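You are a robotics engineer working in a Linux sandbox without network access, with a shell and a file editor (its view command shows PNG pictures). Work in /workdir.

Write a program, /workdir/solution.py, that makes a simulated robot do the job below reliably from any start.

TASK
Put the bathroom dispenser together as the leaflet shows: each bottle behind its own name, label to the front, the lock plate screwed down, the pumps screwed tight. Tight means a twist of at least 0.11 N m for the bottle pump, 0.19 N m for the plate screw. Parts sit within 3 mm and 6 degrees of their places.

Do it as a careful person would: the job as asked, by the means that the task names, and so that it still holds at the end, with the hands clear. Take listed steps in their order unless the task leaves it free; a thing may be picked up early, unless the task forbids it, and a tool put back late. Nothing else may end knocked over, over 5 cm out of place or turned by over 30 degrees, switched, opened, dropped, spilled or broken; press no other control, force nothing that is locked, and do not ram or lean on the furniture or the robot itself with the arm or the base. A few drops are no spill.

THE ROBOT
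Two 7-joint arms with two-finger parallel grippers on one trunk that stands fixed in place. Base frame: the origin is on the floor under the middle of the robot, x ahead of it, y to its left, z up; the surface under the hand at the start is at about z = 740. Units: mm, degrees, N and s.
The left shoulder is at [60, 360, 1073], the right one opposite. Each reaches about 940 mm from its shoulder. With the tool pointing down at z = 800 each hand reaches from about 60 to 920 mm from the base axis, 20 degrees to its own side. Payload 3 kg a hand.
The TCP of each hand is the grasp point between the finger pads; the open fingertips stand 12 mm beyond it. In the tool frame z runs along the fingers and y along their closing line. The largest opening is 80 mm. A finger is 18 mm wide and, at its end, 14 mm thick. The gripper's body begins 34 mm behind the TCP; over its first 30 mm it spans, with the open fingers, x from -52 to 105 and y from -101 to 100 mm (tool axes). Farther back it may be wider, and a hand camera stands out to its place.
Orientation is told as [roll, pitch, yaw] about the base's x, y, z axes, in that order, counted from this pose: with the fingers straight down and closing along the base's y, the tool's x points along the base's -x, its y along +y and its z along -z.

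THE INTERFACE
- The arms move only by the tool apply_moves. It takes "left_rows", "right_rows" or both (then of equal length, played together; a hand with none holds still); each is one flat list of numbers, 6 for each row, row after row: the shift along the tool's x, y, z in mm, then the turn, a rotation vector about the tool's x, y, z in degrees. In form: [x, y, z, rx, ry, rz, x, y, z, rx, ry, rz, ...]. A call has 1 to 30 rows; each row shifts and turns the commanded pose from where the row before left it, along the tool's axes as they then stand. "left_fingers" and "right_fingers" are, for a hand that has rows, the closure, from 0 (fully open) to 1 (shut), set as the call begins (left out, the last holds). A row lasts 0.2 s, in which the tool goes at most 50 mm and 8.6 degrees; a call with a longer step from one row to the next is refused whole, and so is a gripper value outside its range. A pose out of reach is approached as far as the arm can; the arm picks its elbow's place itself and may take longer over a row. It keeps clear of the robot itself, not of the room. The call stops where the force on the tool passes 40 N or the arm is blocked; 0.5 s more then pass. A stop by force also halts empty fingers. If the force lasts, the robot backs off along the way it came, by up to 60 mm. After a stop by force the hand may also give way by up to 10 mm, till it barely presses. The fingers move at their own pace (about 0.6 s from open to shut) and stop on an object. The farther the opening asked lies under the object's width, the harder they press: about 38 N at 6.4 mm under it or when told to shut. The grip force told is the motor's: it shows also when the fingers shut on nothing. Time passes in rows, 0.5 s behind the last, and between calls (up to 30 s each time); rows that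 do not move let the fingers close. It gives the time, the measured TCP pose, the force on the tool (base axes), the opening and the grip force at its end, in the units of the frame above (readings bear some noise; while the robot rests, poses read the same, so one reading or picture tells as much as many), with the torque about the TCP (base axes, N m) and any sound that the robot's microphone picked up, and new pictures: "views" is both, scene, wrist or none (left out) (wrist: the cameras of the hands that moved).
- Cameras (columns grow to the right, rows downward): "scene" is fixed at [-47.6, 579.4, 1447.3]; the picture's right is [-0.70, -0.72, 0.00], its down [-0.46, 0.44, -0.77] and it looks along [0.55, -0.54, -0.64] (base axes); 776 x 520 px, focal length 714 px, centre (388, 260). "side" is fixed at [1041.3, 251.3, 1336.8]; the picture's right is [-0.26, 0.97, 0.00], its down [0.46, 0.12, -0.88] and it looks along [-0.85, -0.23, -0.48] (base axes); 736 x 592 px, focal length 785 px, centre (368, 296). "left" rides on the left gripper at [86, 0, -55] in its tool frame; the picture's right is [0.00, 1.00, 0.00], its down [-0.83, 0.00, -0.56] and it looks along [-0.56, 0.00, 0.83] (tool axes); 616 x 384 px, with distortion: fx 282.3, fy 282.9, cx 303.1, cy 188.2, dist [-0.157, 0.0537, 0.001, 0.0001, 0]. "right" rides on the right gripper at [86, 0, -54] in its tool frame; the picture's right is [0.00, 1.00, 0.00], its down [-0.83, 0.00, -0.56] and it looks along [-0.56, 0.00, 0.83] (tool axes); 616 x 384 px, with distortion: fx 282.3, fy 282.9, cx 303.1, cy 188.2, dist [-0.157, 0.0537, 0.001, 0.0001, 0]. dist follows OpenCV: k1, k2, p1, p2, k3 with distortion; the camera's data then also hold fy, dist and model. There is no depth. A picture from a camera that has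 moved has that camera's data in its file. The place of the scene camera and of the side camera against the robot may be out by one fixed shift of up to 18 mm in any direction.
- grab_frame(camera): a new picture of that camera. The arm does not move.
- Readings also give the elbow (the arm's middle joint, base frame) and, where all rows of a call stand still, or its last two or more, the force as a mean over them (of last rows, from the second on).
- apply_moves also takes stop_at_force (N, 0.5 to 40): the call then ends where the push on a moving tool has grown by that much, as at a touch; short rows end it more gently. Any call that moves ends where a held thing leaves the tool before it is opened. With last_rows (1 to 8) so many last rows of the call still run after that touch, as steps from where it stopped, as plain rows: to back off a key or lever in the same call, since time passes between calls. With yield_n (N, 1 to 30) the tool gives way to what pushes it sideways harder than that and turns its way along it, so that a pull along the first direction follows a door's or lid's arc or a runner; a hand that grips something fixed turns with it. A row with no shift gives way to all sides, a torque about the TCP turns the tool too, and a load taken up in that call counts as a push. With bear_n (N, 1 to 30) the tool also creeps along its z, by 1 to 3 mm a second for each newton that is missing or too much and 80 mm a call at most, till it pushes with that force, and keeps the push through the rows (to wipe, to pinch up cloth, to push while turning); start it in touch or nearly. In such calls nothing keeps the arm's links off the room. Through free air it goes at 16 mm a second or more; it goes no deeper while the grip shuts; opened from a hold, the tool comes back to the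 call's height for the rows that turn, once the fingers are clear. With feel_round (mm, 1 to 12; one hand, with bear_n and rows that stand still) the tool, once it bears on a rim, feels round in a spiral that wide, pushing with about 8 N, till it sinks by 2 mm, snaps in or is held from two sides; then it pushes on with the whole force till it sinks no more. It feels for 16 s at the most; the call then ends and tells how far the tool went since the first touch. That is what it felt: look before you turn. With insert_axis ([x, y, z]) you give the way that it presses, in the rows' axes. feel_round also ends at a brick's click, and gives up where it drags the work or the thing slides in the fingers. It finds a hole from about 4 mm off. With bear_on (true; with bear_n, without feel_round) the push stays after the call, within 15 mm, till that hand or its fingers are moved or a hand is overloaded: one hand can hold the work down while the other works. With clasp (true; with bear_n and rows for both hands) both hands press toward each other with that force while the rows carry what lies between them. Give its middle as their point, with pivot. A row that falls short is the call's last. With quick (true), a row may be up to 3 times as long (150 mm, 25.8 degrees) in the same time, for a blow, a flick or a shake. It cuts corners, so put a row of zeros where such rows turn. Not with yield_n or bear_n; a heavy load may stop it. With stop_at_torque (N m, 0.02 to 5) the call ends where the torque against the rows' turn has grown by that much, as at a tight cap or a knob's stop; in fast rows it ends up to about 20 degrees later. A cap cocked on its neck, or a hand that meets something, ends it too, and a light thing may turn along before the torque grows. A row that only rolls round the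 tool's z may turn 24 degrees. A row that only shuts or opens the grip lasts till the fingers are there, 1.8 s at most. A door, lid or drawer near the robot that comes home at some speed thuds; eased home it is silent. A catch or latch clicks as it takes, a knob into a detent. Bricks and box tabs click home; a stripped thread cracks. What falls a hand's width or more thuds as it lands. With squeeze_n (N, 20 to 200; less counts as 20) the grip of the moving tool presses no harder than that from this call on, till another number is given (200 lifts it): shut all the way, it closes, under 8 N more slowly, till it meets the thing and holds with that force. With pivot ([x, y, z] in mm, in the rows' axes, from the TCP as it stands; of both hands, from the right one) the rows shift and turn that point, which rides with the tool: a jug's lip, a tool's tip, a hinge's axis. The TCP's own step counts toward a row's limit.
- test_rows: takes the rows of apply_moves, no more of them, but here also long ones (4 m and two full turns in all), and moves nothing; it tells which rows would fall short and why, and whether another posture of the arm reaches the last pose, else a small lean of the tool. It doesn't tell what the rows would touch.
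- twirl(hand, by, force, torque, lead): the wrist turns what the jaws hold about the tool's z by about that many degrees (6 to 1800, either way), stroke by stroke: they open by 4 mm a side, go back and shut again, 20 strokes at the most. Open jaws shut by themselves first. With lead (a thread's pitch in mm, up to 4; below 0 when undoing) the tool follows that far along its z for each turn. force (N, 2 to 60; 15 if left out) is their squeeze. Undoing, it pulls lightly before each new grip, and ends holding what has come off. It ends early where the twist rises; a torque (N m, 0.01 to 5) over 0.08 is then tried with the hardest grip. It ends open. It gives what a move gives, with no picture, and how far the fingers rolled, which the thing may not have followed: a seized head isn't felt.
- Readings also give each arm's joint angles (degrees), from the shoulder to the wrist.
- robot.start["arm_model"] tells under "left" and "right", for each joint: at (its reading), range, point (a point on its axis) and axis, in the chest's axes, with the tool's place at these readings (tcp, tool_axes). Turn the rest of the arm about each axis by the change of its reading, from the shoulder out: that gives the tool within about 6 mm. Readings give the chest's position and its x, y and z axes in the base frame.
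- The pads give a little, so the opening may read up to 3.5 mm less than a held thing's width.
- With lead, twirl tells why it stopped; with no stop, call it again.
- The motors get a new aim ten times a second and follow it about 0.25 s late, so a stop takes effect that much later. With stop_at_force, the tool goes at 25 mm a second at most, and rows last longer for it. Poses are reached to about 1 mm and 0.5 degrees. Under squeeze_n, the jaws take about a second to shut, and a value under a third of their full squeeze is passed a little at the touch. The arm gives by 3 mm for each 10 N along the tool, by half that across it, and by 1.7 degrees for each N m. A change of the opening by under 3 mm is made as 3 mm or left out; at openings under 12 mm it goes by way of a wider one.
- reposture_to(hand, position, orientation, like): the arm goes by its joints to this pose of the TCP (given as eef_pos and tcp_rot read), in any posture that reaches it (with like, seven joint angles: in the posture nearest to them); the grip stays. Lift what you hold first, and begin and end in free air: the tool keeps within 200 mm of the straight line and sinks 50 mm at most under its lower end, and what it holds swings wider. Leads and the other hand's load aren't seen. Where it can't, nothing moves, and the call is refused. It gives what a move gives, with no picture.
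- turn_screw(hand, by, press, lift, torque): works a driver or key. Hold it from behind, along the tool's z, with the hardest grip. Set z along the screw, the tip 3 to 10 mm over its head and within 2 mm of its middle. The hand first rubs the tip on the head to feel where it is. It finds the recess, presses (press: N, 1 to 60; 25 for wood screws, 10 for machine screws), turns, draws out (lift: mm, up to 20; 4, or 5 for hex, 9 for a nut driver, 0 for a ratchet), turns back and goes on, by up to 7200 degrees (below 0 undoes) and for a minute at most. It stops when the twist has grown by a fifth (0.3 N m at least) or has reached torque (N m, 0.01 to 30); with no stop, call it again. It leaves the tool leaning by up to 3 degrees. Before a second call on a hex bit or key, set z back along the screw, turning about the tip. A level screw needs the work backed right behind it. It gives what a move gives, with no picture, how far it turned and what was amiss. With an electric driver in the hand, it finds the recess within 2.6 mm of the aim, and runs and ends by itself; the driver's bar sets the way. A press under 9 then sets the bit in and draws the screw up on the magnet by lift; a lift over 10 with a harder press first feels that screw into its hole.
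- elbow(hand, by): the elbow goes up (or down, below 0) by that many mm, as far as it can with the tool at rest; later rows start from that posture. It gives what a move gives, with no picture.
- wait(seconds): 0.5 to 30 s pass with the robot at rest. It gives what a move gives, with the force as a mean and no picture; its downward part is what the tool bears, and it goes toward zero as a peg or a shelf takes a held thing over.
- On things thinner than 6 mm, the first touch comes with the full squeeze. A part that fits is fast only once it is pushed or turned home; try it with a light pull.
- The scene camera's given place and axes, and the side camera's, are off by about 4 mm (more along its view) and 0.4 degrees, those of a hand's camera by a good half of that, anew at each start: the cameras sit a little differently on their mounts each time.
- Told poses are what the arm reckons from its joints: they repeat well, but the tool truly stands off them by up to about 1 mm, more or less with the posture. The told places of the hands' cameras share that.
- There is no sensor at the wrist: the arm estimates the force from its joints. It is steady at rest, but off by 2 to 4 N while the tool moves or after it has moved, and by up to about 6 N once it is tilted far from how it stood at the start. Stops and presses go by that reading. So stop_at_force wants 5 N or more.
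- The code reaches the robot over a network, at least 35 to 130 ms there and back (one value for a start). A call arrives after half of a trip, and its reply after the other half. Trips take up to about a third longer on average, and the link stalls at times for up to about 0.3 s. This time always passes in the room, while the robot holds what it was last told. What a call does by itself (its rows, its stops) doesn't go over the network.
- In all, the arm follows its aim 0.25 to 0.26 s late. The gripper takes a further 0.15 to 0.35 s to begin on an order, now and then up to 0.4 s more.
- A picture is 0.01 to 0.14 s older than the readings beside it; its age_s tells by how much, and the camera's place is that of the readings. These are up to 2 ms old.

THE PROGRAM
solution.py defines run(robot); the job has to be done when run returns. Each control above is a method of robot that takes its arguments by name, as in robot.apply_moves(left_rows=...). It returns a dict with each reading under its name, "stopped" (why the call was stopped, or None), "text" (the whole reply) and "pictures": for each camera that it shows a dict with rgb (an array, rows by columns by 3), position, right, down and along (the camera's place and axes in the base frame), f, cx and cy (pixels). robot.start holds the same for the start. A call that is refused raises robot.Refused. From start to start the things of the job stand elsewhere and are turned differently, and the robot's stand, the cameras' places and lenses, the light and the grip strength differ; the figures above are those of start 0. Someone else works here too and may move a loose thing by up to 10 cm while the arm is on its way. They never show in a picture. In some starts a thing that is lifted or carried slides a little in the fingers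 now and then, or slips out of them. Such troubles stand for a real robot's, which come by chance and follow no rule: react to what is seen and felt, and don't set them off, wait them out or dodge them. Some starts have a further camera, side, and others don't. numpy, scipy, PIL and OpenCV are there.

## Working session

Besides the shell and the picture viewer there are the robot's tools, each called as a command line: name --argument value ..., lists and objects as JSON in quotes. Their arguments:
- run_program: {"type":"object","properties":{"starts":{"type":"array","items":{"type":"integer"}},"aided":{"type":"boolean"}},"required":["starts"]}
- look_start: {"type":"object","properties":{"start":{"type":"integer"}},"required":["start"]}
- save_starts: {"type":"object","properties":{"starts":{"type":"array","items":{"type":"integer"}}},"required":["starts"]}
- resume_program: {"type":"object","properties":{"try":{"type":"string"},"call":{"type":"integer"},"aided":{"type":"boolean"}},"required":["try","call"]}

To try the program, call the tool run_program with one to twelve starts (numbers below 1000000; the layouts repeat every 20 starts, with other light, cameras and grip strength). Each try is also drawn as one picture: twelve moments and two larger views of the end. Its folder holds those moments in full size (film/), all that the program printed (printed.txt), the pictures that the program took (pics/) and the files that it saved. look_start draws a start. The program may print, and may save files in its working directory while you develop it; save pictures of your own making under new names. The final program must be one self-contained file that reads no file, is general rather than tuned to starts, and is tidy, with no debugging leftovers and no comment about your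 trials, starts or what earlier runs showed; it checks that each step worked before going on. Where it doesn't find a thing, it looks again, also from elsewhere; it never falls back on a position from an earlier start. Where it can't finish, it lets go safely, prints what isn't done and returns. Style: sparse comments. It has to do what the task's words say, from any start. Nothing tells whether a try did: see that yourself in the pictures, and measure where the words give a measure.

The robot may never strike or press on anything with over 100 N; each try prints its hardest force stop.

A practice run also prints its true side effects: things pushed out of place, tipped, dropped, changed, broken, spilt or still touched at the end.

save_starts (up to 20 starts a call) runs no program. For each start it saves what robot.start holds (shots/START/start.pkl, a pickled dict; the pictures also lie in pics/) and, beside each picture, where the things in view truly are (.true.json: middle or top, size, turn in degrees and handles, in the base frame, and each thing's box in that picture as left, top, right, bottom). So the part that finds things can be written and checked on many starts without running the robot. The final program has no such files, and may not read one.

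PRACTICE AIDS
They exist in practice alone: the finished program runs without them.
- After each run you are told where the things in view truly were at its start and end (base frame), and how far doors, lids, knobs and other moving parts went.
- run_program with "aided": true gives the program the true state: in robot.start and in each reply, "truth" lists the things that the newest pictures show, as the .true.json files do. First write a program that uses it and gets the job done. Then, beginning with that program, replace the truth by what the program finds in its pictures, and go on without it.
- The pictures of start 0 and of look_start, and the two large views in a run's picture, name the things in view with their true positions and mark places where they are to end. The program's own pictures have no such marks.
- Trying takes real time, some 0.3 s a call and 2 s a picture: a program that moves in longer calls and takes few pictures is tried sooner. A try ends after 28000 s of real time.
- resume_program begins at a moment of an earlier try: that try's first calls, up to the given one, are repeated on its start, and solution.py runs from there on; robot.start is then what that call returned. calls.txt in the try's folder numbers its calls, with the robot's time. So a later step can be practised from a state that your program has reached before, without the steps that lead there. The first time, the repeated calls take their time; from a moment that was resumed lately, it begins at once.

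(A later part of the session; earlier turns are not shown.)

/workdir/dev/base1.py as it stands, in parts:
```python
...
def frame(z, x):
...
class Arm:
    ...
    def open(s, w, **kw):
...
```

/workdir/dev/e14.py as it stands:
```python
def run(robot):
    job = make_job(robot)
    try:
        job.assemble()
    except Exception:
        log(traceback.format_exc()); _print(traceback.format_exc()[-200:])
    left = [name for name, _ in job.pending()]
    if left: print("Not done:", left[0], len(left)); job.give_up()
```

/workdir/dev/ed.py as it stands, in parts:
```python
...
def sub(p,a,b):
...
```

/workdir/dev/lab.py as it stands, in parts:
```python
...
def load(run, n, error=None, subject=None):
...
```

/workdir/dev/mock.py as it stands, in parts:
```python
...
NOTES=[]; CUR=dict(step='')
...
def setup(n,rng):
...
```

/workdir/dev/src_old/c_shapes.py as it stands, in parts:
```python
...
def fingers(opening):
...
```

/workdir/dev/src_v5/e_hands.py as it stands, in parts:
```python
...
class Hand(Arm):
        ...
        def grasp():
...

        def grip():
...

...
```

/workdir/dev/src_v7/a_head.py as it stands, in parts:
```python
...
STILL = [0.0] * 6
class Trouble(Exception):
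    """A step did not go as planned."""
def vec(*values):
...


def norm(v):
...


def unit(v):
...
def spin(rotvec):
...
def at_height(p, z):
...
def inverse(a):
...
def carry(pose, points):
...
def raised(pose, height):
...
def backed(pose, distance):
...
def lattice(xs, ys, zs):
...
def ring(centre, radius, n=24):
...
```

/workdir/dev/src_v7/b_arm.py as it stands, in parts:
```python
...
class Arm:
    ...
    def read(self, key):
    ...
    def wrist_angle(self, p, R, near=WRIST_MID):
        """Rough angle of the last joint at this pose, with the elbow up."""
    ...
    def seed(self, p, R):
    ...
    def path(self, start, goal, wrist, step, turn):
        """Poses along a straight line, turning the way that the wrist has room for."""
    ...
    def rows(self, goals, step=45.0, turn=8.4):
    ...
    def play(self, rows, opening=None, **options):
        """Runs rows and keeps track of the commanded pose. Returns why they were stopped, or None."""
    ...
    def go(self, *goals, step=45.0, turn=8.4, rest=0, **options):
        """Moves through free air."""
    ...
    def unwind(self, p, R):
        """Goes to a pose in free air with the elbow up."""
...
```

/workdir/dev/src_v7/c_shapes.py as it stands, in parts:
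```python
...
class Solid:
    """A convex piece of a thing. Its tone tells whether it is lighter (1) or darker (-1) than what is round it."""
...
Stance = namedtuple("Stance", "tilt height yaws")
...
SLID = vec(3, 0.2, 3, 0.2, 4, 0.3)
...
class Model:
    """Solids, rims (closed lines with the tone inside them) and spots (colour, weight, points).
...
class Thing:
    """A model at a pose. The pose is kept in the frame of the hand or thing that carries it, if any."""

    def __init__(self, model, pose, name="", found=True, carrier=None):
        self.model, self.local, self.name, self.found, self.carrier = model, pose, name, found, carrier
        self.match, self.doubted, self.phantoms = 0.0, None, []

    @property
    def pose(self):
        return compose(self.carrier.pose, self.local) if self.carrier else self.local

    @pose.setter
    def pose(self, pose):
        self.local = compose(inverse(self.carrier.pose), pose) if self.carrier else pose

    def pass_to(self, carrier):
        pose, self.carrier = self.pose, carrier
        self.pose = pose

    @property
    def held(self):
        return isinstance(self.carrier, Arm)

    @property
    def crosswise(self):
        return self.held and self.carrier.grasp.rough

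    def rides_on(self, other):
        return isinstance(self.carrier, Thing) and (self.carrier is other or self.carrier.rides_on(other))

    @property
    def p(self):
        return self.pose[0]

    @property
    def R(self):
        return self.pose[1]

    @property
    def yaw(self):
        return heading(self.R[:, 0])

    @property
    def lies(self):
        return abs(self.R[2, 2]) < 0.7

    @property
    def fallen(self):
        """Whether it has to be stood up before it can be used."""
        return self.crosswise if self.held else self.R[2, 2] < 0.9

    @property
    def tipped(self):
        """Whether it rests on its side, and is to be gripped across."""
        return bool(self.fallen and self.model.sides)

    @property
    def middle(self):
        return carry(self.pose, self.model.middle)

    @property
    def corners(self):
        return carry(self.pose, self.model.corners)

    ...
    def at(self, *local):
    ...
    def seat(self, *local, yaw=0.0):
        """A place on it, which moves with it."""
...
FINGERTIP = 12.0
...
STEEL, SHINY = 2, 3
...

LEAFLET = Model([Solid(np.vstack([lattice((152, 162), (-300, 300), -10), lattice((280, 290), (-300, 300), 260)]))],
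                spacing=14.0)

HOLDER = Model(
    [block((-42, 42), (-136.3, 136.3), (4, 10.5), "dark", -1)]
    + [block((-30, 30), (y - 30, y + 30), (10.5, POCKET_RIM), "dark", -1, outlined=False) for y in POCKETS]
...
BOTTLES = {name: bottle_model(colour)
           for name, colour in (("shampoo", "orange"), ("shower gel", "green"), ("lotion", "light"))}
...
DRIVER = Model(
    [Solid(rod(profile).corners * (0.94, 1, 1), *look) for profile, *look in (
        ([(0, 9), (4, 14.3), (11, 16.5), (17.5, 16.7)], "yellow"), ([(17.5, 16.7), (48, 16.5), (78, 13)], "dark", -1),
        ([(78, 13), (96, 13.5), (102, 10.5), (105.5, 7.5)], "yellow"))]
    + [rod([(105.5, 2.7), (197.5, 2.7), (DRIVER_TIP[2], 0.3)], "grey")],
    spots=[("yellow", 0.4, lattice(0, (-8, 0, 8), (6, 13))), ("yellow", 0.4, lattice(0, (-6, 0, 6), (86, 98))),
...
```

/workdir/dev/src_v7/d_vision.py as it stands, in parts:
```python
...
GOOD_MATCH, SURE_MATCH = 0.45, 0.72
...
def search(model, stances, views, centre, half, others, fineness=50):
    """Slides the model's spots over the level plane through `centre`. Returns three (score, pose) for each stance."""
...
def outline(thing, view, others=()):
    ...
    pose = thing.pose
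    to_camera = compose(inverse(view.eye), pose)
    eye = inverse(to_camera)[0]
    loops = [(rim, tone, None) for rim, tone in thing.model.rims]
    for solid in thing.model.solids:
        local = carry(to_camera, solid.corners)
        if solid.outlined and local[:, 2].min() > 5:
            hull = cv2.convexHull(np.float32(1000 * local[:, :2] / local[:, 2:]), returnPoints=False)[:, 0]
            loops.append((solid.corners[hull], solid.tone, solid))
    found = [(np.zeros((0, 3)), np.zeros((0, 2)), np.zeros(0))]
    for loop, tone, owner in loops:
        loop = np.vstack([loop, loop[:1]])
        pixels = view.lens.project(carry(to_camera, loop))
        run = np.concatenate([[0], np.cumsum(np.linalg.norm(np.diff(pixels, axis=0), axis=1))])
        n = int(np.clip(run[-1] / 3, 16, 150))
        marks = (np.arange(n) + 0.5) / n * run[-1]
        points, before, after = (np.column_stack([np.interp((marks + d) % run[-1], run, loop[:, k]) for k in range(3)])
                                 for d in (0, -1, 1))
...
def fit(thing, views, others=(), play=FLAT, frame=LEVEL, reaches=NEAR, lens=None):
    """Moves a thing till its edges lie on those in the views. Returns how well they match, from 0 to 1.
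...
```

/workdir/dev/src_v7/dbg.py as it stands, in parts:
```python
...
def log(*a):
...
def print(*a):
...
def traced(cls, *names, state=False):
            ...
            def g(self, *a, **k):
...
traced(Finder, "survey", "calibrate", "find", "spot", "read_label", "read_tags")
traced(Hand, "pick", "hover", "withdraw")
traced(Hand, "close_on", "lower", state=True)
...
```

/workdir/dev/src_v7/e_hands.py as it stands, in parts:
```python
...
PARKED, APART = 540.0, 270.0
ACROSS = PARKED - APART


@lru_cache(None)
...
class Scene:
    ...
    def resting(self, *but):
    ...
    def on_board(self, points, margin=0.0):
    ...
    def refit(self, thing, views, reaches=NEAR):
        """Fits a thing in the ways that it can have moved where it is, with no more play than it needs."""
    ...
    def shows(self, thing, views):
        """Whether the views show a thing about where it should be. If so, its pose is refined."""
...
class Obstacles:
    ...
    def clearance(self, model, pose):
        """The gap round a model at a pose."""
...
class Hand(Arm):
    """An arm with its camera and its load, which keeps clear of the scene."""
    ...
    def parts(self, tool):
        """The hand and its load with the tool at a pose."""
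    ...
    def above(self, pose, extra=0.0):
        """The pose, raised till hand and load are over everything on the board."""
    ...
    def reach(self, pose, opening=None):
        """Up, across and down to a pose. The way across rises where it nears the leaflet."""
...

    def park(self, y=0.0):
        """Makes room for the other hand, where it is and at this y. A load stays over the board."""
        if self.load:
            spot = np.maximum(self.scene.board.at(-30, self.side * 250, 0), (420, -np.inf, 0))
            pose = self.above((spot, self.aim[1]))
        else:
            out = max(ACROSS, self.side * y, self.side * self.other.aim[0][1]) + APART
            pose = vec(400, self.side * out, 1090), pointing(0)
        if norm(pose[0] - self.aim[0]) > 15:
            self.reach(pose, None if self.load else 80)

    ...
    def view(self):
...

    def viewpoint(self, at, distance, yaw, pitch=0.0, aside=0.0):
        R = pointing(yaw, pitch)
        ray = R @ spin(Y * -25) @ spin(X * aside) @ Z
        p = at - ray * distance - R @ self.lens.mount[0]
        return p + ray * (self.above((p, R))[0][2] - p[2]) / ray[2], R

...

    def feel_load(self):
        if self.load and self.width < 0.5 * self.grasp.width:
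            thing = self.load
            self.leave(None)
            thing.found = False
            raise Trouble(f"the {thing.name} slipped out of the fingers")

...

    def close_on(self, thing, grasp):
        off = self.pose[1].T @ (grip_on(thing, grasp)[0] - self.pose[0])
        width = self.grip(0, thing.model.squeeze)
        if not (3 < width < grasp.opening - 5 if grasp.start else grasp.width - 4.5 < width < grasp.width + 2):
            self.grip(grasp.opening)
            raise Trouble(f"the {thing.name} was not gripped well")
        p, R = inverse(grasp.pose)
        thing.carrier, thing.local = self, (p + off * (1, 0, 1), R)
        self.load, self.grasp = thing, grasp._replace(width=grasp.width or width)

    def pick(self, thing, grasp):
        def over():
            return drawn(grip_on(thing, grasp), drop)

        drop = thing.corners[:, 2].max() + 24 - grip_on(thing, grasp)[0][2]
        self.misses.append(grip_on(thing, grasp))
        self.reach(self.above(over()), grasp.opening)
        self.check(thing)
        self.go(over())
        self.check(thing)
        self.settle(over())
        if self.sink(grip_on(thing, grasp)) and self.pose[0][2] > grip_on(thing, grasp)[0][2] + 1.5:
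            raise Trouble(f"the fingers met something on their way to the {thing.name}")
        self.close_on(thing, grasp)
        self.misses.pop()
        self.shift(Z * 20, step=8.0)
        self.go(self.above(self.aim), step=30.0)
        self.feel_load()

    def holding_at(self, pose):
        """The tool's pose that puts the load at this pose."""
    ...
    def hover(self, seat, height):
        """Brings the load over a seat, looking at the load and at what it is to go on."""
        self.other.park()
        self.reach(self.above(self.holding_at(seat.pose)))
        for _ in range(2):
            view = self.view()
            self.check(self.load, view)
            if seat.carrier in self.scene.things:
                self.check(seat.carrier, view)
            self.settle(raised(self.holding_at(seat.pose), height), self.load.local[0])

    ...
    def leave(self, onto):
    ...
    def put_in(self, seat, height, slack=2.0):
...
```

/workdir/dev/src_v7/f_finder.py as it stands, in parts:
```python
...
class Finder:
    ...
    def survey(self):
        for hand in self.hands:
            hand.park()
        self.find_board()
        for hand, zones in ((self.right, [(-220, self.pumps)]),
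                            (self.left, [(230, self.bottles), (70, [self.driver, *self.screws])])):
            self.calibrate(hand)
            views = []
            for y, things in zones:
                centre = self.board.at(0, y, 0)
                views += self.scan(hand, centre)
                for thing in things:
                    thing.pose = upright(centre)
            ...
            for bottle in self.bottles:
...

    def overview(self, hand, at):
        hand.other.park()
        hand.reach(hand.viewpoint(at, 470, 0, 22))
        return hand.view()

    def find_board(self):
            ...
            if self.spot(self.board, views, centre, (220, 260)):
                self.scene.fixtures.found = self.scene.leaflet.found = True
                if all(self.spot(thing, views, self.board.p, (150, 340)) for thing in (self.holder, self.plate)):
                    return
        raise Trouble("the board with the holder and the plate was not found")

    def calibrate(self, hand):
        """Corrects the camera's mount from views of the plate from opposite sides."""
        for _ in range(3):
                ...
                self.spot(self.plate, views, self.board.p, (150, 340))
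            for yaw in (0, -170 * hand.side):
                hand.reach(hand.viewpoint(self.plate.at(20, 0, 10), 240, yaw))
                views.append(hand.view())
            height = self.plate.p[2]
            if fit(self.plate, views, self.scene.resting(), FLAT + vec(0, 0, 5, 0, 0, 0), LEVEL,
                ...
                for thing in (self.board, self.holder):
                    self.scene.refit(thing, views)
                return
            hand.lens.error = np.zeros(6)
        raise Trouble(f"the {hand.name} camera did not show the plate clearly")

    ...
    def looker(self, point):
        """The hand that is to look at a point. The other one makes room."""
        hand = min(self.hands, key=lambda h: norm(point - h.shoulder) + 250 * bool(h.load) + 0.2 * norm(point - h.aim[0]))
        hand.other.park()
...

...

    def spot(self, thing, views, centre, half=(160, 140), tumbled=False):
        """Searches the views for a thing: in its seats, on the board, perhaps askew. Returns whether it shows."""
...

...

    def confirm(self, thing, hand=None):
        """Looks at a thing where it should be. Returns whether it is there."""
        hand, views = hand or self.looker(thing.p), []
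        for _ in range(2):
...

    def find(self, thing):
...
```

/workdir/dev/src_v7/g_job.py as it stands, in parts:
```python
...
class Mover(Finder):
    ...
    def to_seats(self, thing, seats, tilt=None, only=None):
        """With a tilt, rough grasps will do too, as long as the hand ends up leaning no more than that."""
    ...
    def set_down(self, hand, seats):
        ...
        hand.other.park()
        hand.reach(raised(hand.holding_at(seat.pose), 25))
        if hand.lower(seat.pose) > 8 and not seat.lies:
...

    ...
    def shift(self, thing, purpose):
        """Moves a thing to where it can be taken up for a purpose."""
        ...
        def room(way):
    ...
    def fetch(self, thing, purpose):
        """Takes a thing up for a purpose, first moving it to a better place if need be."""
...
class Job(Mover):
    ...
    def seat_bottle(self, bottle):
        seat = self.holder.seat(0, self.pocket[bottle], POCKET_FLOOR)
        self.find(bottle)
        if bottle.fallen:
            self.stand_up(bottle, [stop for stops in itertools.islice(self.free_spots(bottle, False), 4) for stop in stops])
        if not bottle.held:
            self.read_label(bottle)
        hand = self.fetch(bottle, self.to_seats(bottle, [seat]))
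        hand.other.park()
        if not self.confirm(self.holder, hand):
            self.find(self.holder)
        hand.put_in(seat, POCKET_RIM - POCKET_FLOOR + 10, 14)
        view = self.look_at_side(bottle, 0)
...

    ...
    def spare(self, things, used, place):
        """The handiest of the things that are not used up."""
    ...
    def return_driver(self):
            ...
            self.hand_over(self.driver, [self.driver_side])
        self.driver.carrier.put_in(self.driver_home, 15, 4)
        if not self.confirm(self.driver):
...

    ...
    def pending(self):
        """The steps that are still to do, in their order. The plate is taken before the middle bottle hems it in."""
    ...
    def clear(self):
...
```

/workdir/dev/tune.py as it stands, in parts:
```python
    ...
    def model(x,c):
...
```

```bash
cd /workdir; cat dev/ed.py; cat > /tmp/p1.py <<'E'
exec(open('/workdir/dev/ed.py').read())
# leaflet
sub('c_shapes.py', '''LEAFLET = Model([Solid(np.vstack([lattice((152, 162), (-300, 300), -10), lattice((280, 290), (-300, 300), 260)]))],
                spacing=14.0)
''', '''LEAFLET = Model(
    [Solid(np.vstack([lattice((152, 360), (-222, 222), -10), lattice((280, 290), (-222, 222), 260)]))],
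    spots=[("plain", weight, vec(*[(161 + 0.47 * z, side * y, z) for side in (1, -1) for y in ys for z in (0, 15, 30)]))
           for weight, ys in ((1.0, range(165, 210, 10)), (-1.0, range(215, 260, 10)))], spacing=14.0)
''')
sub('f_finder.py', '''        self.find_board()
        for hand, zones''', '''        overviews = self.find_board()
        self.place_leaflet(overviews)
        for hand, zones''')
sub('f_finder.py', '''            self.calibrate(hand)
            views = []
''', '''            overviews += self.calibrate(hand)
            self.place_leaflet(overviews)
            views = []
''')
sub('f_finder.py', '''        hand.other.park()
        hand.reach(hand.viewpoint(at, 470, 0, 22))
        return hand.view()
''', '''        hand.other.park()
        return hand.view_from(hand.viewpoint(at, 470, 0, 22))
''')
sub('f_finder.py', '''                self.scene.fixtures.found = self.scene.leaflet.found = True
                if all(self.spot(thing, views, self.board.p, (150, 340)) for thing in (self.holder, self.plate)):
                    return
        raise Trouble("the board with the holder and the plate was not found")
''', '''                self.scene.fixtures.found = True
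                if all(self.spot(thing, views, self.board.p, (150, 340)) for thing in (self.holder, self.plate)):
                    return views
        raise Trouble("the board with the holder and the plate was not found")

    def place_leaflet(self, views):
        """It stands behind the board, more or less to one side."""
        leaflet, stance = self.scene.leaflet, Stance(self.board.R, 0, (0,))
        _, leaflet.pose = search(LEAFLET, [stance], views, self.board.p, (0, 120), self.scene.resting(leaflet))[0][0]
        leaflet.found = True
''')
sub('f_finder.py', '''            for yaw in (0, -170 * hand.side):
                hand.reach(hand.viewpoint(self.plate.at(20, 0, 10), 240, yaw))
                views.append(hand.view())
''', '''            views += [hand.view_from(hand.viewpoint(self.plate.at(20, 0, 10), 240, yaw)) for yaw in (0, -170 * hand.side)]
''')
sub('f_finder.py', '''                    self.scene.refit(thing, views)
                return
''', '''                    self.scene.refit(thing, views)
                return views
''')
sub('f_finder.py', '''"""Corrects the camera's mount from views of the plate from opposite sides."""''', '''"""Corrects the camera's mount from views of the plate from opposite sides, and returns them."""''')
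sub('f_finder.py', 'half=(160, 140), tumbled=False', 'half=(220, 140), tumbled=False')
sub('e_hands.py', '''    def viewpoint(self, at,''', '''    def view_from(self, pose):
        """A view from a pose, or from as near to it as the arm reaches."""
        inward = unit(at_height(self.shoulder, pose[0][2]) - pose[0])
        poses = [(pose[0] + inward * distance, pose[1]) for distance in range(0, 241, 20)]
        self.reach(poses[np.argmax(self.room(poses) > 8)])
        return self.view()

    def viewpoint(self, at,''')
# tones of a thing held sideways
sub('d_vision.py', '''            loops.append((solid.corners[hull], solid.tone, solid))
''', '''            against_room = thing.crosswise and solid.tone != STEEL
            loops.append((solid.corners[hull], 0 if against_room else solid.tone, solid))
''')
# low carrying
sub('e_hands.py', '''    def park(self, y=0.0):''', '''    def is_clear(self, goals, obstacles):
        """Whether hand and load pass through these poses with room to spare."""
        wrist = self.wrist_angle(*goals[0], self.read("joint angles")[6])
        for start, goal in zip(goals, goals[1:]):
            way, wrist = self.path(start, goal, wrist, 20, 12)
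            for part in (part for tool in way for part in self.parts(tool)):
                if part.corners[:, 2].min() < self.scene.floor + 15 or obstacles.clearance(part.model, part.pose) < 11:
                    return False
        return self.room(goals).min() > 3

    def bring(self, pose):
        """Like `reach`, but round things rather than over them, so that the load can't fall far."""
        if -self.side * pose[0][1] > ACROSS:
            self.other.park(pose[0][1])
        obstacles, all_known = self.scene.obstacles(), all(thing.found for thing in self.scene.things)
        for level in (55, 85, 115) if all_known else ():
            start, goal = (self.above(end, self.scene.floor + level - self.scene.ceiling) for end in (self.aim, pose))
            turns = carry((at_height(self.scene.board.p, goal[0][2]), self.scene.board.R),
                          lattice(np.arange(-90, 91, 30), np.arange(-300, 301, 30), 0))
            for turn in sorted([goal[0], *turns], key=lambda turn: norm(turn - start[0]) + norm(turn - goal[0]))[:60]:
                if self.is_clear([start, (turn, goal[1]), goal], obstacles):
                    self.go(start, (turn, goal[1]), goal, pose, step=30.0)
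                    return self.feel_load()
        self.reach(pose)

    def park(self, y=0.0):''')
sub('e_hands.py', '''        self.shift(Z * 20, step=8.0)
        self.go(self.above(self.aim), step=30.0)
        self.feel_load()
''', '''        self.shift(Z * 20, step=8.0)
        self.feel_load()
''')
sub('e_hands.py', '''        self.other.park()
        self.reach(self.above(self.holding_at(seat.pose)))
        for _ in range(2):
''', '''        self.other.park()
        if self.load.model in BOTTLES.values():
            self.bring(raised(self.holding_at(seat.pose), height + 10))
        else:
            self.reach(self.above(self.holding_at(seat.pose)))
        for _ in range(2):
''')
sub('g_job.py', 'hand.reach(raised(hand.holding_at(seat.pose), 25))', 'hand.bring(raised(hand.holding_at(seat.pose), 25))')
sub('g_job.py', '''        self.find(bottle)
        if bottle.fallen:
''', '''        for thing in (self.holder, *(other for other in self.bottles if other not in self.done and other is not bottle), bottle):
            self.find(thing)
        if bottle.fallen:
''')
sub('g_job.py', '''        hand = self.fetch(bottle, self.to_seats(bottle, [seat]))
        hand.other.park()
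        if not self.confirm(self.holder, hand):
            self.find(self.holder)
        hand.put_in(''', '''        self.fetch(bottle, self.to_seats(bottle, [seat])).put_in(''')
sub('f_finder.py', '''    def confirm(self, thing, hand=None):
        """Looks at a thing where it should be. Returns whether it is there."""
        hand, views = hand or self.looker(thing.p), []''', '''    def confirm(self, thing):
        """Looks at a thing where it should be. Returns whether it is there."""
        hand, views = self.looker(thing.p), []''')
sub('g_job.py', 'put_in(self.driver_home, 15, 4)', 'put_in(self.driver_home, 15, 9)')
# loads that slid
between('e_hands.py', '    def feel_load(self):', '    def close_on(', '''    @property
    def load_slid(self):
        return abs(self.width - self.grasp.width) > 3 or self.width < SHUT

    def feel_load(self):
        if self.load and self.load_slid:
            raise Trouble(f"the {self.load.name} slipped in the fingers")

    def span(self, local):
        """How wide the load is between the pads, at this pose in the tool's frame."""
        x, y, z = carry(local, self.load.model.cloud).T
        between = y[(np.abs(x) < 9.5) & (z > -8) & (z < FINGERTIP)]
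        return np.ptp(between) if len(between) else 0.0

    def find_load(self):
        """Finds the load again where it has slid in the fingers. If they now hold another part of it, the grasp is rough."""
        thing, views, slid = self.load, [self.view()], self.load_slid
        if not slid and self.scene.shows(thing, views):
            return
        (p, R), down, step = thing.local, self.pose[1].T @ -Z, min(6, np.ptp(thing.model.corners[:, 2]) / 8)
        slides = [n * step for n in range(-1, 11) if abs(self.span((p + n * step * down, R)) - self.width - 1) < 4]
        likeliest = np.median(slides) if slid and slides else 0
        best = GOOD_MATCH, (p + likeliest * down, R)
        for x, slide, tilt in itertools.product((0, -1, 1), slides[:5] or [0], (0, -8, 8, -16, 16, -26, 26)):
            thing.local = spin(Y * tilt) @ (p + slide * down) + step * x * X, spin(Y * tilt) @ R
            match = fit(thing, views, self.scene.resting(), SLID, self.pose[1])
            match -= 0.03 * norm([x, (slide - likeliest) / step, tilt / 10])
            best = (match, thing.local) if match > best[0] else best
        thing.local, thing.doubted = best[1], None
        rough = self.grasp.rough or slid and thing.model is not DRIVER
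        self.grasp = self.grasp._replace(pose=inverse(thing.local), width=self.width, rough=rough)

    def retreat(self):
        """Leaves whatever it was at, into free air, in the usual posture."""
        self.play([STILL] * 3)
        if not self.load:
            self.grip(min(80, self.width + 18))
            meeting = self.other.load and norm(self.other.pose[0] - self.pose[0]) < 220
            self.play(self.rows([backed(self.aim, 100 if meeting else 20)], 8.0))
        elif self.width < SHUT:
            self.load.found = False
            self.leave(None)
        self.play(self.rows([self.above(self.aim, 30)], 15.0))
        if abs(self.read("joint angles")[2] - self.seed(*self.aim)[2]) > 60:
            self.unwind(*self.above(self.aim, 100))
        if not self.load:
            self.grip(80)

''')
sub('e_hands.py', 'grasp._replace(width=grasp.width or width)', 'grasp._replace(width=width)')
sub('e_hands.py', 'ACROSS = PARKED - APART\n', 'ACROSS = PARKED - APART\nSHUT = 0.8\n')
E
python3 /tmp/p1.py && dev/mk.sh dev/src/dbg.py dev/e14.py; cat dev/mock.py
```

```text
D='/workdir/dev/src/'
def sub(p,a,b):
    s=open(D+p).read(); assert a in s,(p,a); open(D+p,'w').write(s.replace(a,b))
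def between(p,a,b,new):
    s=open(D+p).read(); i=s.index(a); j=s.index(b,i+1) if b else len(s); open(D+p,'w').write(s[:i]+new+s[j:])
2479 solution.py
# dry run without physics or pictures: checks reach and clearance of the planned moves
exec(open('/workdir/dev/lab.py').read())
import json, traceback
CENTRES={0:(428,50),1:(428,-100),2:(378,-100),3:(378,-50),4:(378,0),5:(478,0),6:(478,50),7:(428,-100),8:(478,-50),9:(528,-100),10:(428,-50),11:(478,-100),12:(428,-100),13:(478,-100),14:(478,-150),15:(478,0),16:(478,-50),17:(578,0),18:(528,-150),19:(528,-150)}
def log(*a): pass
def st(*a): pass
def checkpoint(*a): pass
def vs_truth(t): return ''
NOTES=[]; CUR=dict(step='')
class Mock:
    class Refused(Exception): pass
    def __init__(s,n):
        s.start=pickle.load(open(f'/workdir/shots/{n}/start.pkl','rb')); s.now=dict(s.start); s.job=None; s.width={}; s.strokes=0; s.seen={}
    def note(s,key,value):
        key=(CUR['step'],key)
        if value<s.seen.get(key,(1e9,))[0]: s.seen[key]=(value,)
    def reposture_to(s,hand,position,orientation,like):
        s.now.update({hand+'_eef_pos':position,hand+'_tcp_rot':orientation,hand+'_joint angles':like,'stopped':None}); return dict(s.now)
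    def twirl(s,hand,by,force,lead):
        p=s.now[hand+'_eef_pos']; s.now[hand+'_eef_pos']=[p[0],p[1],p[2]-lead*by/360]; return dict(s.now)
    def apply_moves(s,**a):
        h=s.job.left if 'left_rows' in a else s.job.right; n=h.name; rows=np.reshape(a[n+'_rows'],(-1,6)); p,R=h.pose; pivot=vec(*a.get('pivot',(0,0,0)))
        q=np.array([s.now[n+'_joint angles']]); text=''
        if n+'_fingers' in a: s.now[n+'_width']=80*(1-a[n+'_fingers']) if a[n+'_fingers']<1 else s.width.get(n,0)
        obs=[(t,Obstacles([t])) for t in s.job.scene.resting()]
        other=Obstacles([h.other.body])
        for r in rows:
            if not r.any(): continue
            if norm(r[:3])>50 or (norm(r[3:])>8.6 and (norm(r[3:5])>0 or abs(r[5])>24)): raise s.Refused('row too long %s'%r)
            T=R@spin(r[3:]); p,R=p+R@(r[:3]+pivot)-T@pivot,T
            seed=np.array([h.seed(p,R)]); seed[0,6]=h.wrist_angle(p,R,q[0,6])
            Q,room,elb=h.chain.solve(np.array([p,p]),np.array([R,R]),np.vstack([seed,q]),15)
            k=0 if room[0]>5 and abs(Q[0]-q[0]).max()<40 else 1 if room[1]>=0 else 0
            q=Q[k:k+1]
            if 'bear_n' in a and 'pivot' not in a: p=p-Z*r[5]/120
            if room.max()<2: s.note(n+' reach',room.max())
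            for part in h.parts((p,R)):
                for t,o in obs:
                    if t.name=='floor' or norm(t.middle-part.p)<420:
                        g=o.clearance(part.model,part.pose) if part.model is not (h.load and h.load.model) or 'stop_at_force' not in a else 9
                        if g<0 and t is not CUR.get('target'): s.note('%s %s hits %s'%(n,'load' if h.load and part.model is h.load.model else 'hand',t.name),g)
            g=other.clearance(gripper(round(h.width)),(p,R))
            if g<25: s.note('hands near',g)
        stopped=None
        if 'stop_at_torque' in a: s.strokes+=1; stopped='torque' if s.strokes%2==0 and 'pivot' in a else None
        s.now.update({n+'_eef_pos':p.tolist(),n+'_tcp_rot':Rotation.from_matrix(R@DOWN).as_euler('xyz',degrees=True).tolist(),n+'_joint angles':q[0].tolist(),'stopped':stopped,'text':text,n+'_torque':[0,0,0.5*('bear_n' in a)]})
        return dict(s.now)
Hand.view=lambda self: Sight(self.lens,self.pose,self.width,self.in_the_way(self.pose))
def _refit(self,t,v,*a): t.match=1; return 1
Scene.refit=_refit
centre_of=lambda m,g,v,n: g
Finder.faces=lambda self,b,v:{0:1}
def fit(t,*a,**k): t.match=1; return 1
Job.say=lambda *a:None
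def _rn(self,pump):
    hand,views=self.looker(pump.p),[]
    for _ in range(2): views.append(hand.look_at(ring(pump.at(0, 0, 25), 28), pump, views, distances=(180,), pitches=(12, 5)))
    return 20
Finder.read_nozzle=_rn
Job.gauge_bit=lambda *a:None
_close=Hand.close_on
def _c(self,t,g): self.link.robot.width[self.name]=g.width or 6; return _close(self,t,g)
Hand.close_on=_c
_lower=Hand.lower
def _l(self,pose,*a):
    self.sink(self.holding_at(pose)); return 0.0
Hand.lower=_l
for name in 'seat_bottle take_plate lay_plate start_screw take_driver return_driver tighten_screw set_pump tighten_pump hand_over'.split():
    def w(f,name=name):
        def g(self,*a):
            old=CUR['step']; CUR['step']=name
            r=f(self,*a); CUR['step']=old; return r
        return g
    if hasattr(Job,name): setattr(Job,name,w(getattr(Job,name)))
_take=Mover.take
def _t(self,t,plan):
    CUR['target']=t
    if plan: NOTES.append('%s:%s%.1f'%(t.name[:6],plan.hand.name[0],plan.cost))
    return _take(self,t,plan)
Mover.take=_t
def setup(n,rng):
    m=Mock(n); job=Job(Link(m)); m.job=job; B=vec(*CENTRES[n],750); T={}
    for f in glob.glob(f'/workdir/shots/{n}/pics/*.true.json'):
        J=json.load(open(f))
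        for t in (J if isinstance(J,list) else J['things']): T[t['name'],tuple(t['centre'])]=t
    def survey():
        for h in job.hands: h.park()
        job.board.pose=upright(B); job.holder.pose=upright(B+(85,0,0)); job.plate.pose=upright(B+(-20,0,12)); job.driver.pose=(B+(-100,42,16.8),spin(Z*-90)@spin(Y*92.8))
        for b,at,y in zip(job.bottles,((-75,300),(70,290),(-10,205)),POCKETS):
            t=[t for (k,_),t in T.items() if k.startswith(b.name[:5]) and 'bottle' in k]
            b.pose=upright(at_height(t[0]['centre'],750) if t else B+(*at,0),(t[0]['yaw']+90 if t and not os.environ.get('RND') else rng.uniform(0,360))); job.pocket[b]=y; job.labelled.add(b)
        ly=[t for (k,_),t in T.items() if 'screw' in k and 'driver' not in k and t['tilt']>30]
        for s,at in zip(job.screws,SCREW_HOLES): s.pose=upright(B+(*at,20)); s.pass_to(job.board)
        for s,t in zip(job.screws[::-1],ly): s.carrier=None; s.pose=(at_height(t['centre'],755.2),spin(Z*rng.uniform(0,360))@spin(Y*78))
        for s,at in zip(job.pumps,STANDS): s.pose=upright(B+(*at,113)); s.pass_to(job.board)
        for t in job.scene.things+[job.board]: t.found=True
    job.survey=survey
    return m,job
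if __name__=='__main__':
  for n in map(int,sys.argv[1:]):
    m,job=setup(n,np.random.default_rng(n+int(os.environ.get('RND',0)))); NOTES.clear(); t0=time.time()
    try: job.assemble()
    except Exception as e: print('   EXC',traceback.format_exc()[-400:] if not isinstance(e,Trouble) else e)
    print('L%d %s %.0fs'%(n,CENTRES[n],time.time()-t0),' '.join(NOTES))
    print('    ','; '.join('%s: %s %.0f'%(*k,v[0]) for k,v in m.seen.items()),flush=True)
```

```bash
cd /workdir; python3 - <<'E'
exec(open('/workdir/dev/ed.py').read())
sub('f_finder.py','250 * bool(h.load)','350 * bool(h.load)')
sub('dbg.py','''traced(Hand, "pick", "hover", "withdraw")''','''traced(Hand, "pick", "hover", "withdraw", "find_load")
_clear = Hand.is_clear
def _ic(self, goals, obstacles):
    r = _clear(self, goals, obstacles)
    if r: log("  low way", *[g[0] for g in goals])
    return r
Hand.is_clear = _ic''')
E
cat > dev/t33.py <<'E'
src=open('/workdir/dev/mock.py').read().split("if __name__")[0]; exec(src)
_clear=Hand.is_clear; N=[0]
def _ic(self,goals,o):
    r=_clear(self,goals,o); N[0]+=1
    if r: NOTES.append('[z%d n%d]'%(goals[1][0][2]-854,N[0])); N[0]=0
    return r
Hand.is_clear=_ic
for n in map(int,sys.argv[1:]):
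    m,job=setup(n,np.random.default_rng(n+int(os.environ.get('RND',0)))); NOTES.clear(); t0=time.time()
    job.survey()
    for name,step in iter(lambda: next(job.pending()),None):
        if 'lay' in name: break
        try: step()
        except Trouble as e: print('  T',name,e); break
    print('L%d %.0fs'%(n,time.time()-t0),' '.join(NOTES),'|','; '.join('%s: %s %.0f'%(*k,v[0]) for k,v in m.seen.items()),flush=True)
E
(RND=1 python3 dev/t33.py 0 1 2 3 4 5 6 7 8 9 > /tmp/a.txt 2>&1 &  RND=1 python3 dev/t33.py 10 11 12 13 14 15 16 17 18 19 > /tmp/b.txt 2>&1; wait); cat /tmp/a.txt /tmp/b.txt | cut -c1-220
```

```text
L0 60s lotion:l0.9 [z58 n1] shampo:l2.9 [z75 n1] shampo:l0.0 [z58 n27] lock p:r0.4 shower:l0.0 | 
L1 9s lotion:r0.5 [z58 n182] shampo:r0.7 [z58 n22] lock p:r0.0 shower:l0.4 | 
L2 9s lotion:r0.8 [z58 n181] shampo:r0.7 [z58 n22] lock p:r0.0 shower:l0.4 | 
L3 10s lotion:r0.6 [z58 n181] shampo:r0.9 [z58 n17] lock p:r0.0 shower:l5.6 | seat_bottle: left hand hits lotion bottle -0
L4 13s lotion:l3.7 [z115 n304] shampo:r2.8 [z58 n22] lock p:r0.0 shower:l0.1 | seat_bottle: left reach 2
L5 9s lotion:l1.3 [z58 n181] shampo:l3.1 [z58 n22] lock p:r0.0 shower:l0.0 | 
L6 6s lotion:l0.1 [z58 n181] shampo:l2.2 [z58 n22] lock p:r0.4 shower:l0.0 [z58 n54] | 
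L7 8s lotion:r1.1 [z58 n1] shampo:r0.7 [z58 n22] lock p:r0.0 shower:l0.4 | 
L8 8s lotion:r1.0 [z58 n181] shampo:l0.7 [z58 n22] lock p:r0.0 shower:l0.2 | 
L9 8s lotion:r1.4 [z58 n181] shampo:l0.1 [z58 n19] lock p:r0.0 shower:l0.4 | 
L10 10s lotion:r1.5 [z58 n1] shampo:r1.1 [z57 n26] lock p:r0.0 shower:l0.6 | 
L11 9s lotion:r0.4 [z58 n181] shampo:l0.3 [z58 n21] lock p:r0.0 shower:l0.4 | 
L12 6s lotion:r0.3 [z58 n181] shampo:r0.7 [z58 n22] lock p:r0.0 shower:l0.4 [z58 n54] | 
L13 10s lotion:r0.3 [z58 n1] shampo:l0.2 [z58 n20] lock p:r0.0 shower:l0.4 | 
L14 10s lotion:r0.2 [z58 n181] shampo:l0.3 [z58 n22] lock p:r0.0 shower:l0.6 | 
L15 10s lotion:l1.3 [z58 n181] shampo:l2.8 [z58 n22] lock p:r0.0 shower:l0.0 | 
L16 9s lotion:r2.0 [z58 n181] shampo:l0.7 [z58 n22] lock p:r0.0 shower:l0.2 | 
L17 10s lotion:l0.3 [z58 n181] shampo:l0.0 [z58 n22] lock p:r0.0 shower:l0.0 | 
L18 7s lotion:r0.2 [z58 n181] shampo:l0.3 [z58 n22] lock p:r0.0 shower:l0.6 [z58 n54] | 
L19 10s lotion:r1.2 [z58 n1] shampo:l0.3 [z58 n22] lock p:r0.0 shower:l0.6 | 
```

```bash
cd /workdir; python3 - <<'E'
exec(open('/workdir/dev/ed.py').read())
between('e_hands.py','''            turns = carry((at_height''','''        self.reach(pose)

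    def park''','''            turns = np.vstack([goal[0], *(ring(goal[0], radius) for radius in (60, 100, 170))])
            for turn in sorted(turns[self.scene.on_board(turns, -30)], key=lambda p: norm(p - start[0]) + norm(p - goal[0])):
                if self.is_clear([start, (turn, goal[1]), goal], obstacles):
                    self.go(start, (turn, goal[1]), goal, pose, step=30.0)
                    return self.feel_load()
''')
E
(RND=1 python3 dev/t33.py 1 2 3 4 5 6 7 8 9 > /tmp/a.txt 2>&1 &  RND=2 python3 dev/t33.py 10 11 12 13 14 15 16 17 18 19 > /tmp/b.txt 2>&1; wait); cat /tmp/a.txt /tmp/b.txt | cut -c1-220
```

```text
L1 6s lotion:r0.5 [z58 n4] shampo:r0.7 [z58 n13] lock p:r0.0 shower:l0.4 [z58 n23] | 
L2 6s lotion:r0.8 [z58 n1] shampo:r0.7 [z58 n13] lock p:r0.0 shower:l0.4 [z58 n23] | 
L3 5s lotion:r0.6 [z58 n1] shampo:r0.9 [z58 n11] lock p:r0.0 shower:l5.6 [z58 n36] | seat_bottle: left hand hits lotion bottle -0
L4 8s lotion:l3.7 [z115 n90] shampo:r2.8 [z58 n13] lock p:r0.0 shower:l0.1 [z58 n24] | seat_bottle: left reach 2
L5 6s lotion:l1.3 [z58 n1] shampo:l3.1 [z58 n11] lock p:r0.0 shower:l0.0 [z58 n23] | 
L6 5s lotion:l0.1 [z58 n1] shampo:l2.2 [z58 n13] lock p:r0.4 shower:l0.0 [z58 n23] | 
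L7 6s lotion:r1.1 [z58 n1] shampo:r0.7 [z58 n13] lock p:r0.0 shower:l0.4 [z58 n23] | 
L8 5s lotion:r1.0 [z58 n1] shampo:l0.7 [z58 n13] lock p:r0.0 shower:l0.2 [z58 n23] | 
L9 5s lotion:r1.4 [z58 n1] shampo:l0.1 [z58 n12] lock p:r0.0 shower:l0.4 [z58 n23] | 
L10 6s lotion:l0.6 [z58 n1] shampo:r1.1 [z58 n14] lock p:r0.0 shower:l0.2 [z58 n23] | 
L11 6s lotion:r1.4 [z58 n1] shampo:l0.3 [z58 n13] lock p:r0.0 shower:l0.4 [z58 n24] | 
L12 5s lotion:r0.3 [z58 n1] shampo:r0.7 [z58 n13] lock p:r0.0 shower:l0.4 [z58 n23] | 
L13 5s lotion:r0.3 [z58 n1] shampo:l0.2 [z58 n13] lock p:r0.0 shower:l0.4 [z57 n23] | 
L14 6s lotion:r0.2 [z58 n1] shampo:r2.9 [z58 n13] lock p:r0.0 shower:l0.6 [z58 n23] | 
L15 5s lotion:r4.0 [z58 n5] shampo:l1.0 [z58 n13] lock p:r0.0 shower:l0.0 [z58 n23] | 
L16 6s lotion:l0.4 [z58 n1] shampo:l0.7 [z58 n13] lock p:r0.0 shower:l0.2 [z57 n24] | 
L17 6s lotion:l0.3 [z58 n1] shampo:l0.0 [z58 n13] lock p:r0.0 shower:l0.0 [z58 n24] | 
L18 6s lotion:r0.2 [z58 n1] shampo:l0.3 [z58 n13] lock p:r0.0 shower:l0.6 [z57 n23] | 
L19 6s lotion:r0.2 [z58 n1] shampo:l0.3 [z58 n13] lock p:r0.0 shower:l7.8 [z57 n36] | 
```

```bash
cd /workdir; dev/mk.sh dev/src/dbg.py dev/e14.py
```

```text
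2484 solution.py
```

run_program --starts '[44,58,60,35,37]' --aided true

```text
start 44: the program ran to its end; ended at 1715 s after 855 calls; force stops 0; side effects: none; picture: runs/044_start44/film.png
truly, at the start (base frame, mm): shampoo dispenser bottle middle [303.0, 300.0, 817.0], turned -90.0 degrees; shower gel dispenser bottle middle [455.0, 308.0, 817.0], turned -112.0 degrees; lotion dispenser bottle middle [356.0, 224.0, 817.0], turned 163.0 degrees; lock plate middle [358.0, 0.0, 764.0], turned -90.0 degrees; bottle pump middle [301.0, -205.0, 823.0], turned -90.0 degrees; bottle pump middle [345.0, -266.0, 764.0], turned -79.0 degrees; bottle pump middle [431.0, -225.0, 823.0], turned -90.0 degrees; plate screw middle [263.0, 207.0, 753.0], turned 87.0 degrees; dispenser leaflet middle [640.0, -24.0, 873.0], turned -91.0 degrees; dispenser holder middle [463.0, 0.0, 811.0], turned -90.0 degrees; dispenser job board middle [378.0, 0.0, 800.0], turned -90.0 degrees
truly, at the end (base frame, mm): shampoo dispenser bottle middle [459.0, 75.0, 829.0], turned -89.0 degrees; shower gel dispenser bottle middle [460.0, 6.0, 829.0], turned -89.0 degrees; lotion dispenser bottle middle [462.0, -64.0, 829.0], turned -88.0 degrees; lock plate middle [461.0, 6.0, 875.0], turned -88.0 degrees; bottle pump middle [454.0, 5.0, 860.0], turned -88.0 degrees; bottle pump middle [302.0, -205.0, 823.0], turned -90.0 degrees; bottle pump middle [456.0, -65.0, 860.0], turned -89.0 degrees; plate screw middle [457.0, 127.0, 873.0], turned -61.0 degrees
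Could not seat the shampoo bottle: the shampoo bottle does not stand in its pocket.
Could not seat the shampoo bottle: the shampoo bottle is not where it was.
Could not put in the left screw: the left arm was stopped: out of reach.
Could not tighten the right screw: the screwdriver's bit is not where it was.
Could not put a pump on the shampoo bottle: the shampoo bottle is not where it was.
Could not take stock: reposture_to was refused: it found no way there; nothing moved.
Could not take stock: reposture_to was refused: it found no way there; nothing moved.
Could not take stock: reposture_to was refused: it found no way there; nothing moved.
Could not take stock: reposture_to was refused: it found no way there; nothing moved.
Could not take stock: reposture_to was refused: it found no way there; nothing moved.
Could not take stock: reposture_to was refused: it found no way there; nothing moved.
Could not take stock: reposture_to was refused: it found no way there; nothing moved.
Could not take stock: reposture_to was refused: it found no way there; nothing moved.
Not done: put a pump on the shampoo bottle 3

start 58: the program ran to its end; ended at 1436 s after 659 calls; force stops 0; side effects: none; picture: runs/044_start58/film.png
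truly, at the start (base frame, mm): shampoo dispenser bottle middle [453.0, 150.0, 817.0], turned -90.0 degrees; shower gel dispenser bottle middle [598.0, 140.0, 817.0], turned -90.0 degrees; lotion dispenser bottle middle [518.0, 55.0, 817.0], turned -90.0 degrees; lock plate middle [508.0, -150.0, 764.0], turned -90.0 degrees; bottle pump middle [451.0, -355.0, 823.0], turned -90.0 degrees; bottle pump middle [502.0, -394.0, 764.0], turned 108.0 degrees; bottle pump middle [581.0, -375.0, 823.0], turned -90.0 degrees; plate screw middle [428.0, -5.0, 762.0], turned -90.0 degrees; plate screw middle [428.0, -65.0, 762.0], turned -90.0 degrees; cross screwdriver middle [428.0, -210.0, 765.0], turned -90.0 degrees; dispenser holder middle [613.0, -150.0, 811.0], turned -90.0 degrees; dispenser job board middle [528.0, -150.0, 800.0], turned -90.0 degrees; dispenser leaflet middle [785.0, -150.0, 873.0], turned -90.0 degrees
truly, at the end (base frame, mm): shampoo dispenser bottle middle [612.0, -80.0, 829.0], turned -91.0 degrees; shower gel dispenser bottle middle [613.0, -150.0, 829.0], turned -90.0 degrees; lotion dispenser bottle middle [613.0, -220.0, 829.0], turned -90.0 degrees; lock plate middle [613.0, -150.0, 875.0], turned -90.0 degrees; bottle pump middle [606.0, -150.0, 860.0], turned -90.0 degrees; bottle pump middle [606.0, -80.0, 860.0], turned -90.0 degrees; bottle pump middle [606.0, -220.0, 860.0], turned -89.0 degrees; plate screw middle [612.0, -28.0, 873.0], turned 119.0 degrees; plate screw middle [613.0, -272.0, 873.0], turned 97.0 degrees

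start 60: the program ran to its end; ended at 1794 s after 880 calls; force stops 0; side effects: none; picture: runs/044_start60/film.png
truly, at the start (base frame, mm): shampoo dispenser bottle middle [353.0, 350.0, 817.0], turned -90.0 degrees; shower gel dispenser bottle middle [498.0, 340.0, 817.0], turned -90.0 degrees; lotion dispenser bottle middle [431.0, 248.0, 817.0], turned 115.0 degrees; lock plate middle [408.0, 50.0, 764.0], turned -90.0 degrees; bottle pump middle [351.0, -155.0, 823.0], turned -90.0 degrees; bottle pump middle [391.0, -190.0, 764.0], turned 63.0 degrees; bottle pump middle [501.0, -144.0, 765.0], turned -65.0 degrees; plate screw middle [328.0, 195.0, 762.0], turned -90.0 degrees; plate screw middle [328.0, 135.0, 762.0], turned -90.0 degrees; dispenser leaflet middle [690.0, 59.0, 873.0], turned -90.0 degrees; cross screwdriver middle [328.0, -10.0, 765.0], turned -90.0 degrees; dispenser holder middle [513.0, 50.0, 811.0], turned -90.0 degrees; dispenser job board middle [428.0, 50.0, 800.0], turned -90.0 degrees
truly, at the end (base frame, mm): shampoo dispenser bottle middle [513.0, 123.0, 829.0], turned -90.0 degrees; shower gel dispenser bottle middle [514.0, 53.0, 829.0], turned -91.0 degrees; lotion dispenser bottle middle [514.0, -17.0, 829.0], turned -90.0 degrees; lock plate middle [514.0, 53.0, 875.0], turned -89.0 degrees; bottle pump middle [507.0, -17.0, 860.0], turned -90.0 degrees; bottle pump middle [428.0, 313.0, 764.0], turned 0.0 degrees; bottle pump middle [507.0, 53.0, 860.0], turned -93.0 degrees
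Could not lay the lock plate: the right arm was stopped: stopped in row 3 (right hand): the held thing left the tool; the commanded pose is now the measured one.
Could not put in the right screw: the right arm was stopped: stopped in row 3 (right hand): the held thing left the tool; the commanded pose is now the measured one.
Could not tighten the right screw: the screwdriver's bit is not where it was.
Could not put a pump on the shampoo bottle: the fingers met something on their way to the pump.
Could not put a pump on the shampoo bottle: the fingers met something on their way to the pump.
Could not put a pump on the shampoo bottle: the fingers met something on their way to the pump.
Could not put a pump on the shampoo bottle: the fingers met something on their way to the pump.
Could not put a pump on the shampoo bottle: the fingers met something on their way to the pump.
Could not put a pump on the shampoo bottle: the fingers met something on their way to the pump.
Could not put a pump on the shampoo bottle: the fingers met something on their way to the pump.
Could not put a pump on the shampoo bottle: the fingers met something on their way to the pump.
Not done: put a pump on the shampoo bottle 3

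start 35: the program ran to its end; ended at 1671 s after 875 calls; force stops 0; side effects: none; picture: runs/044_start35/film.png
truly, at the start (base frame, mm): shampoo dispenser bottle middle [403.0, 300.0, 817.0], turned -90.0 degrees; shower gel dispenser bottle middle [539.0, 271.0, 817.0], turned 93.0 degrees; lotion dispenser bottle middle [468.0, 205.0, 817.0], turned -90.0 degrees; lock plate middle [458.0, 0.0, 764.0], turned -90.0 degrees; bottle pump middle [401.0, -205.0, 823.0], turned -90.0 degrees; bottle pump middle [441.0, -295.0, 823.0], turned -90.0 degrees; bottle pump middle [531.0, -225.0, 823.0], turned -90.0 degrees; plate screw middle [359.0, 184.0, 754.0], turned 144.0 degrees; plate screw middle [378.0, 85.0, 762.0], turned -90.0 degrees; dispenser leaflet middle [739.0, -82.0, 873.0], turned -90.0 degrees; dispenser holder middle [563.0, 0.0, 811.0], turned -90.0 degrees; dispenser job board middle [478.0, 0.0, 800.0], turned -90.0 degrees
truly, at the end (base frame, mm): shampoo dispenser bottle middle [561.0, 71.0, 829.0], turned -90.0 degrees; shower gel dispenser bottle middle [561.0, 1.0, 829.0], turned -90.0 degrees; lotion dispenser bottle middle [562.0, -69.0, 829.0], turned -91.0 degrees; lock plate middle [561.0, 2.0, 875.0], turned -89.0 degrees; bottle pump middle [554.0, 1.0, 860.0], turned -90.0 degrees; bottle pump middle [554.0, 71.0, 860.0], turned -89.0 degrees; bottle pump middle [555.0, -69.0, 860.0], turned -91.0 degrees; plate screw middle [560.0, 123.0, 873.0], turned -88.0 degrees; plate screw middle [562.0, -121.0, 873.0], turned 110.0 degrees
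Could not put in the left screw: the screw hole does not show where it should.
solution.py:2298: UserWarning: Gimbal lock detected. Setting third angle to zero since it is not possible to uniquely determine all angles.
  hand.retreat()
Could not put in the left screw: the screw hole does not show where it should.
Could not put in the left screw: the screw hole does not show where it should.

start 37: the program ran to its end; ended at 1037 s after 499 calls; force stops 1, the hardest at 40 N; side effects: none; picture: runs/044_start37/film.png
truly, at the start (base frame, mm): shampoo dispenser bottle middle [503.0, 300.0, 817.0], turned -90.0 degrees; shower gel dispenser bottle middle [661.0, 290.0, 817.0], turned 111.0 degrees; lotion dispenser bottle middle [568.0, 205.0, 817.0], turned -90.0 degrees; lock plate middle [558.0, 0.0, 764.0], turned -90.0 degrees; bottle pump middle [501.0, -205.0, 823.0], turned -90.0 degrees; bottle pump middle [541.0, -295.0, 823.0], turned -90.0 degrees; bottle pump middle [631.0, -225.0, 823.0], turned -90.0 degrees; plate screw middle [491.0, 178.0, 754.0], turned -86.0 degrees; plate screw middle [478.0, 85.0, 762.0], turned -90.0 degrees; cross screwdriver middle [478.0, -60.0, 765.0], turned -90.0 degrees; dispenser holder middle [663.0, 0.0, 811.0], turned -90.0 degrees; dispenser job board middle [578.0, 0.0, 800.0], turned -90.0 degrees; dispenser leaflet middle [838.0, -4.0, 873.0], turned -91.0 degrees
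truly, at the end (base frame, mm): shampoo dispenser bottle middle [662.0, 70.0, 829.0], turned -90.0 degrees; shower gel dispenser bottle middle [663.0, 0.0, 829.0], turned -90.0 degrees; lotion dispenser bottle middle [664.0, -70.0, 829.0], turned -90.0 degrees; lock plate middle [662.0, 1.0, 875.0], turned -89.0 degrees; bottle pump middle [501.0, -205.0, 823.0], turned -90.0 degrees; bottle pump middle [541.0, -295.0, 823.0], turned -90.0 degrees; bottle pump middle [631.0, -225.0, 823.0], turned -90.0 degrees; plate screw middle [663.0, 154.0, 753.0], turned -95.0 degrees; plate screw middle [664.0, -122.0, 873.0], turned 173.0 degrees
Could not seat the shower gel bottle: the left arm was stopped: stopped in row 21 (left hand): the held thing left the tool; the commanded pose is now the measured one.
Could not put in the left screw: the screw is not where it was.
Could not put in the left screw: the screw does not stay in its hole.
Could not put in the left screw: no hand can get at the screw.
Could not put in the left screw: no hand can get at the screw.
Could not put in the left screw: no hand can get at the screw.
Could not put in the left screw: no hand can get at the screw.
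Could not put in the left screw: no hand can get at the screw.
Could not put in the left screw: no hand can get at the screw.
Not done: put in the left screw 10
```

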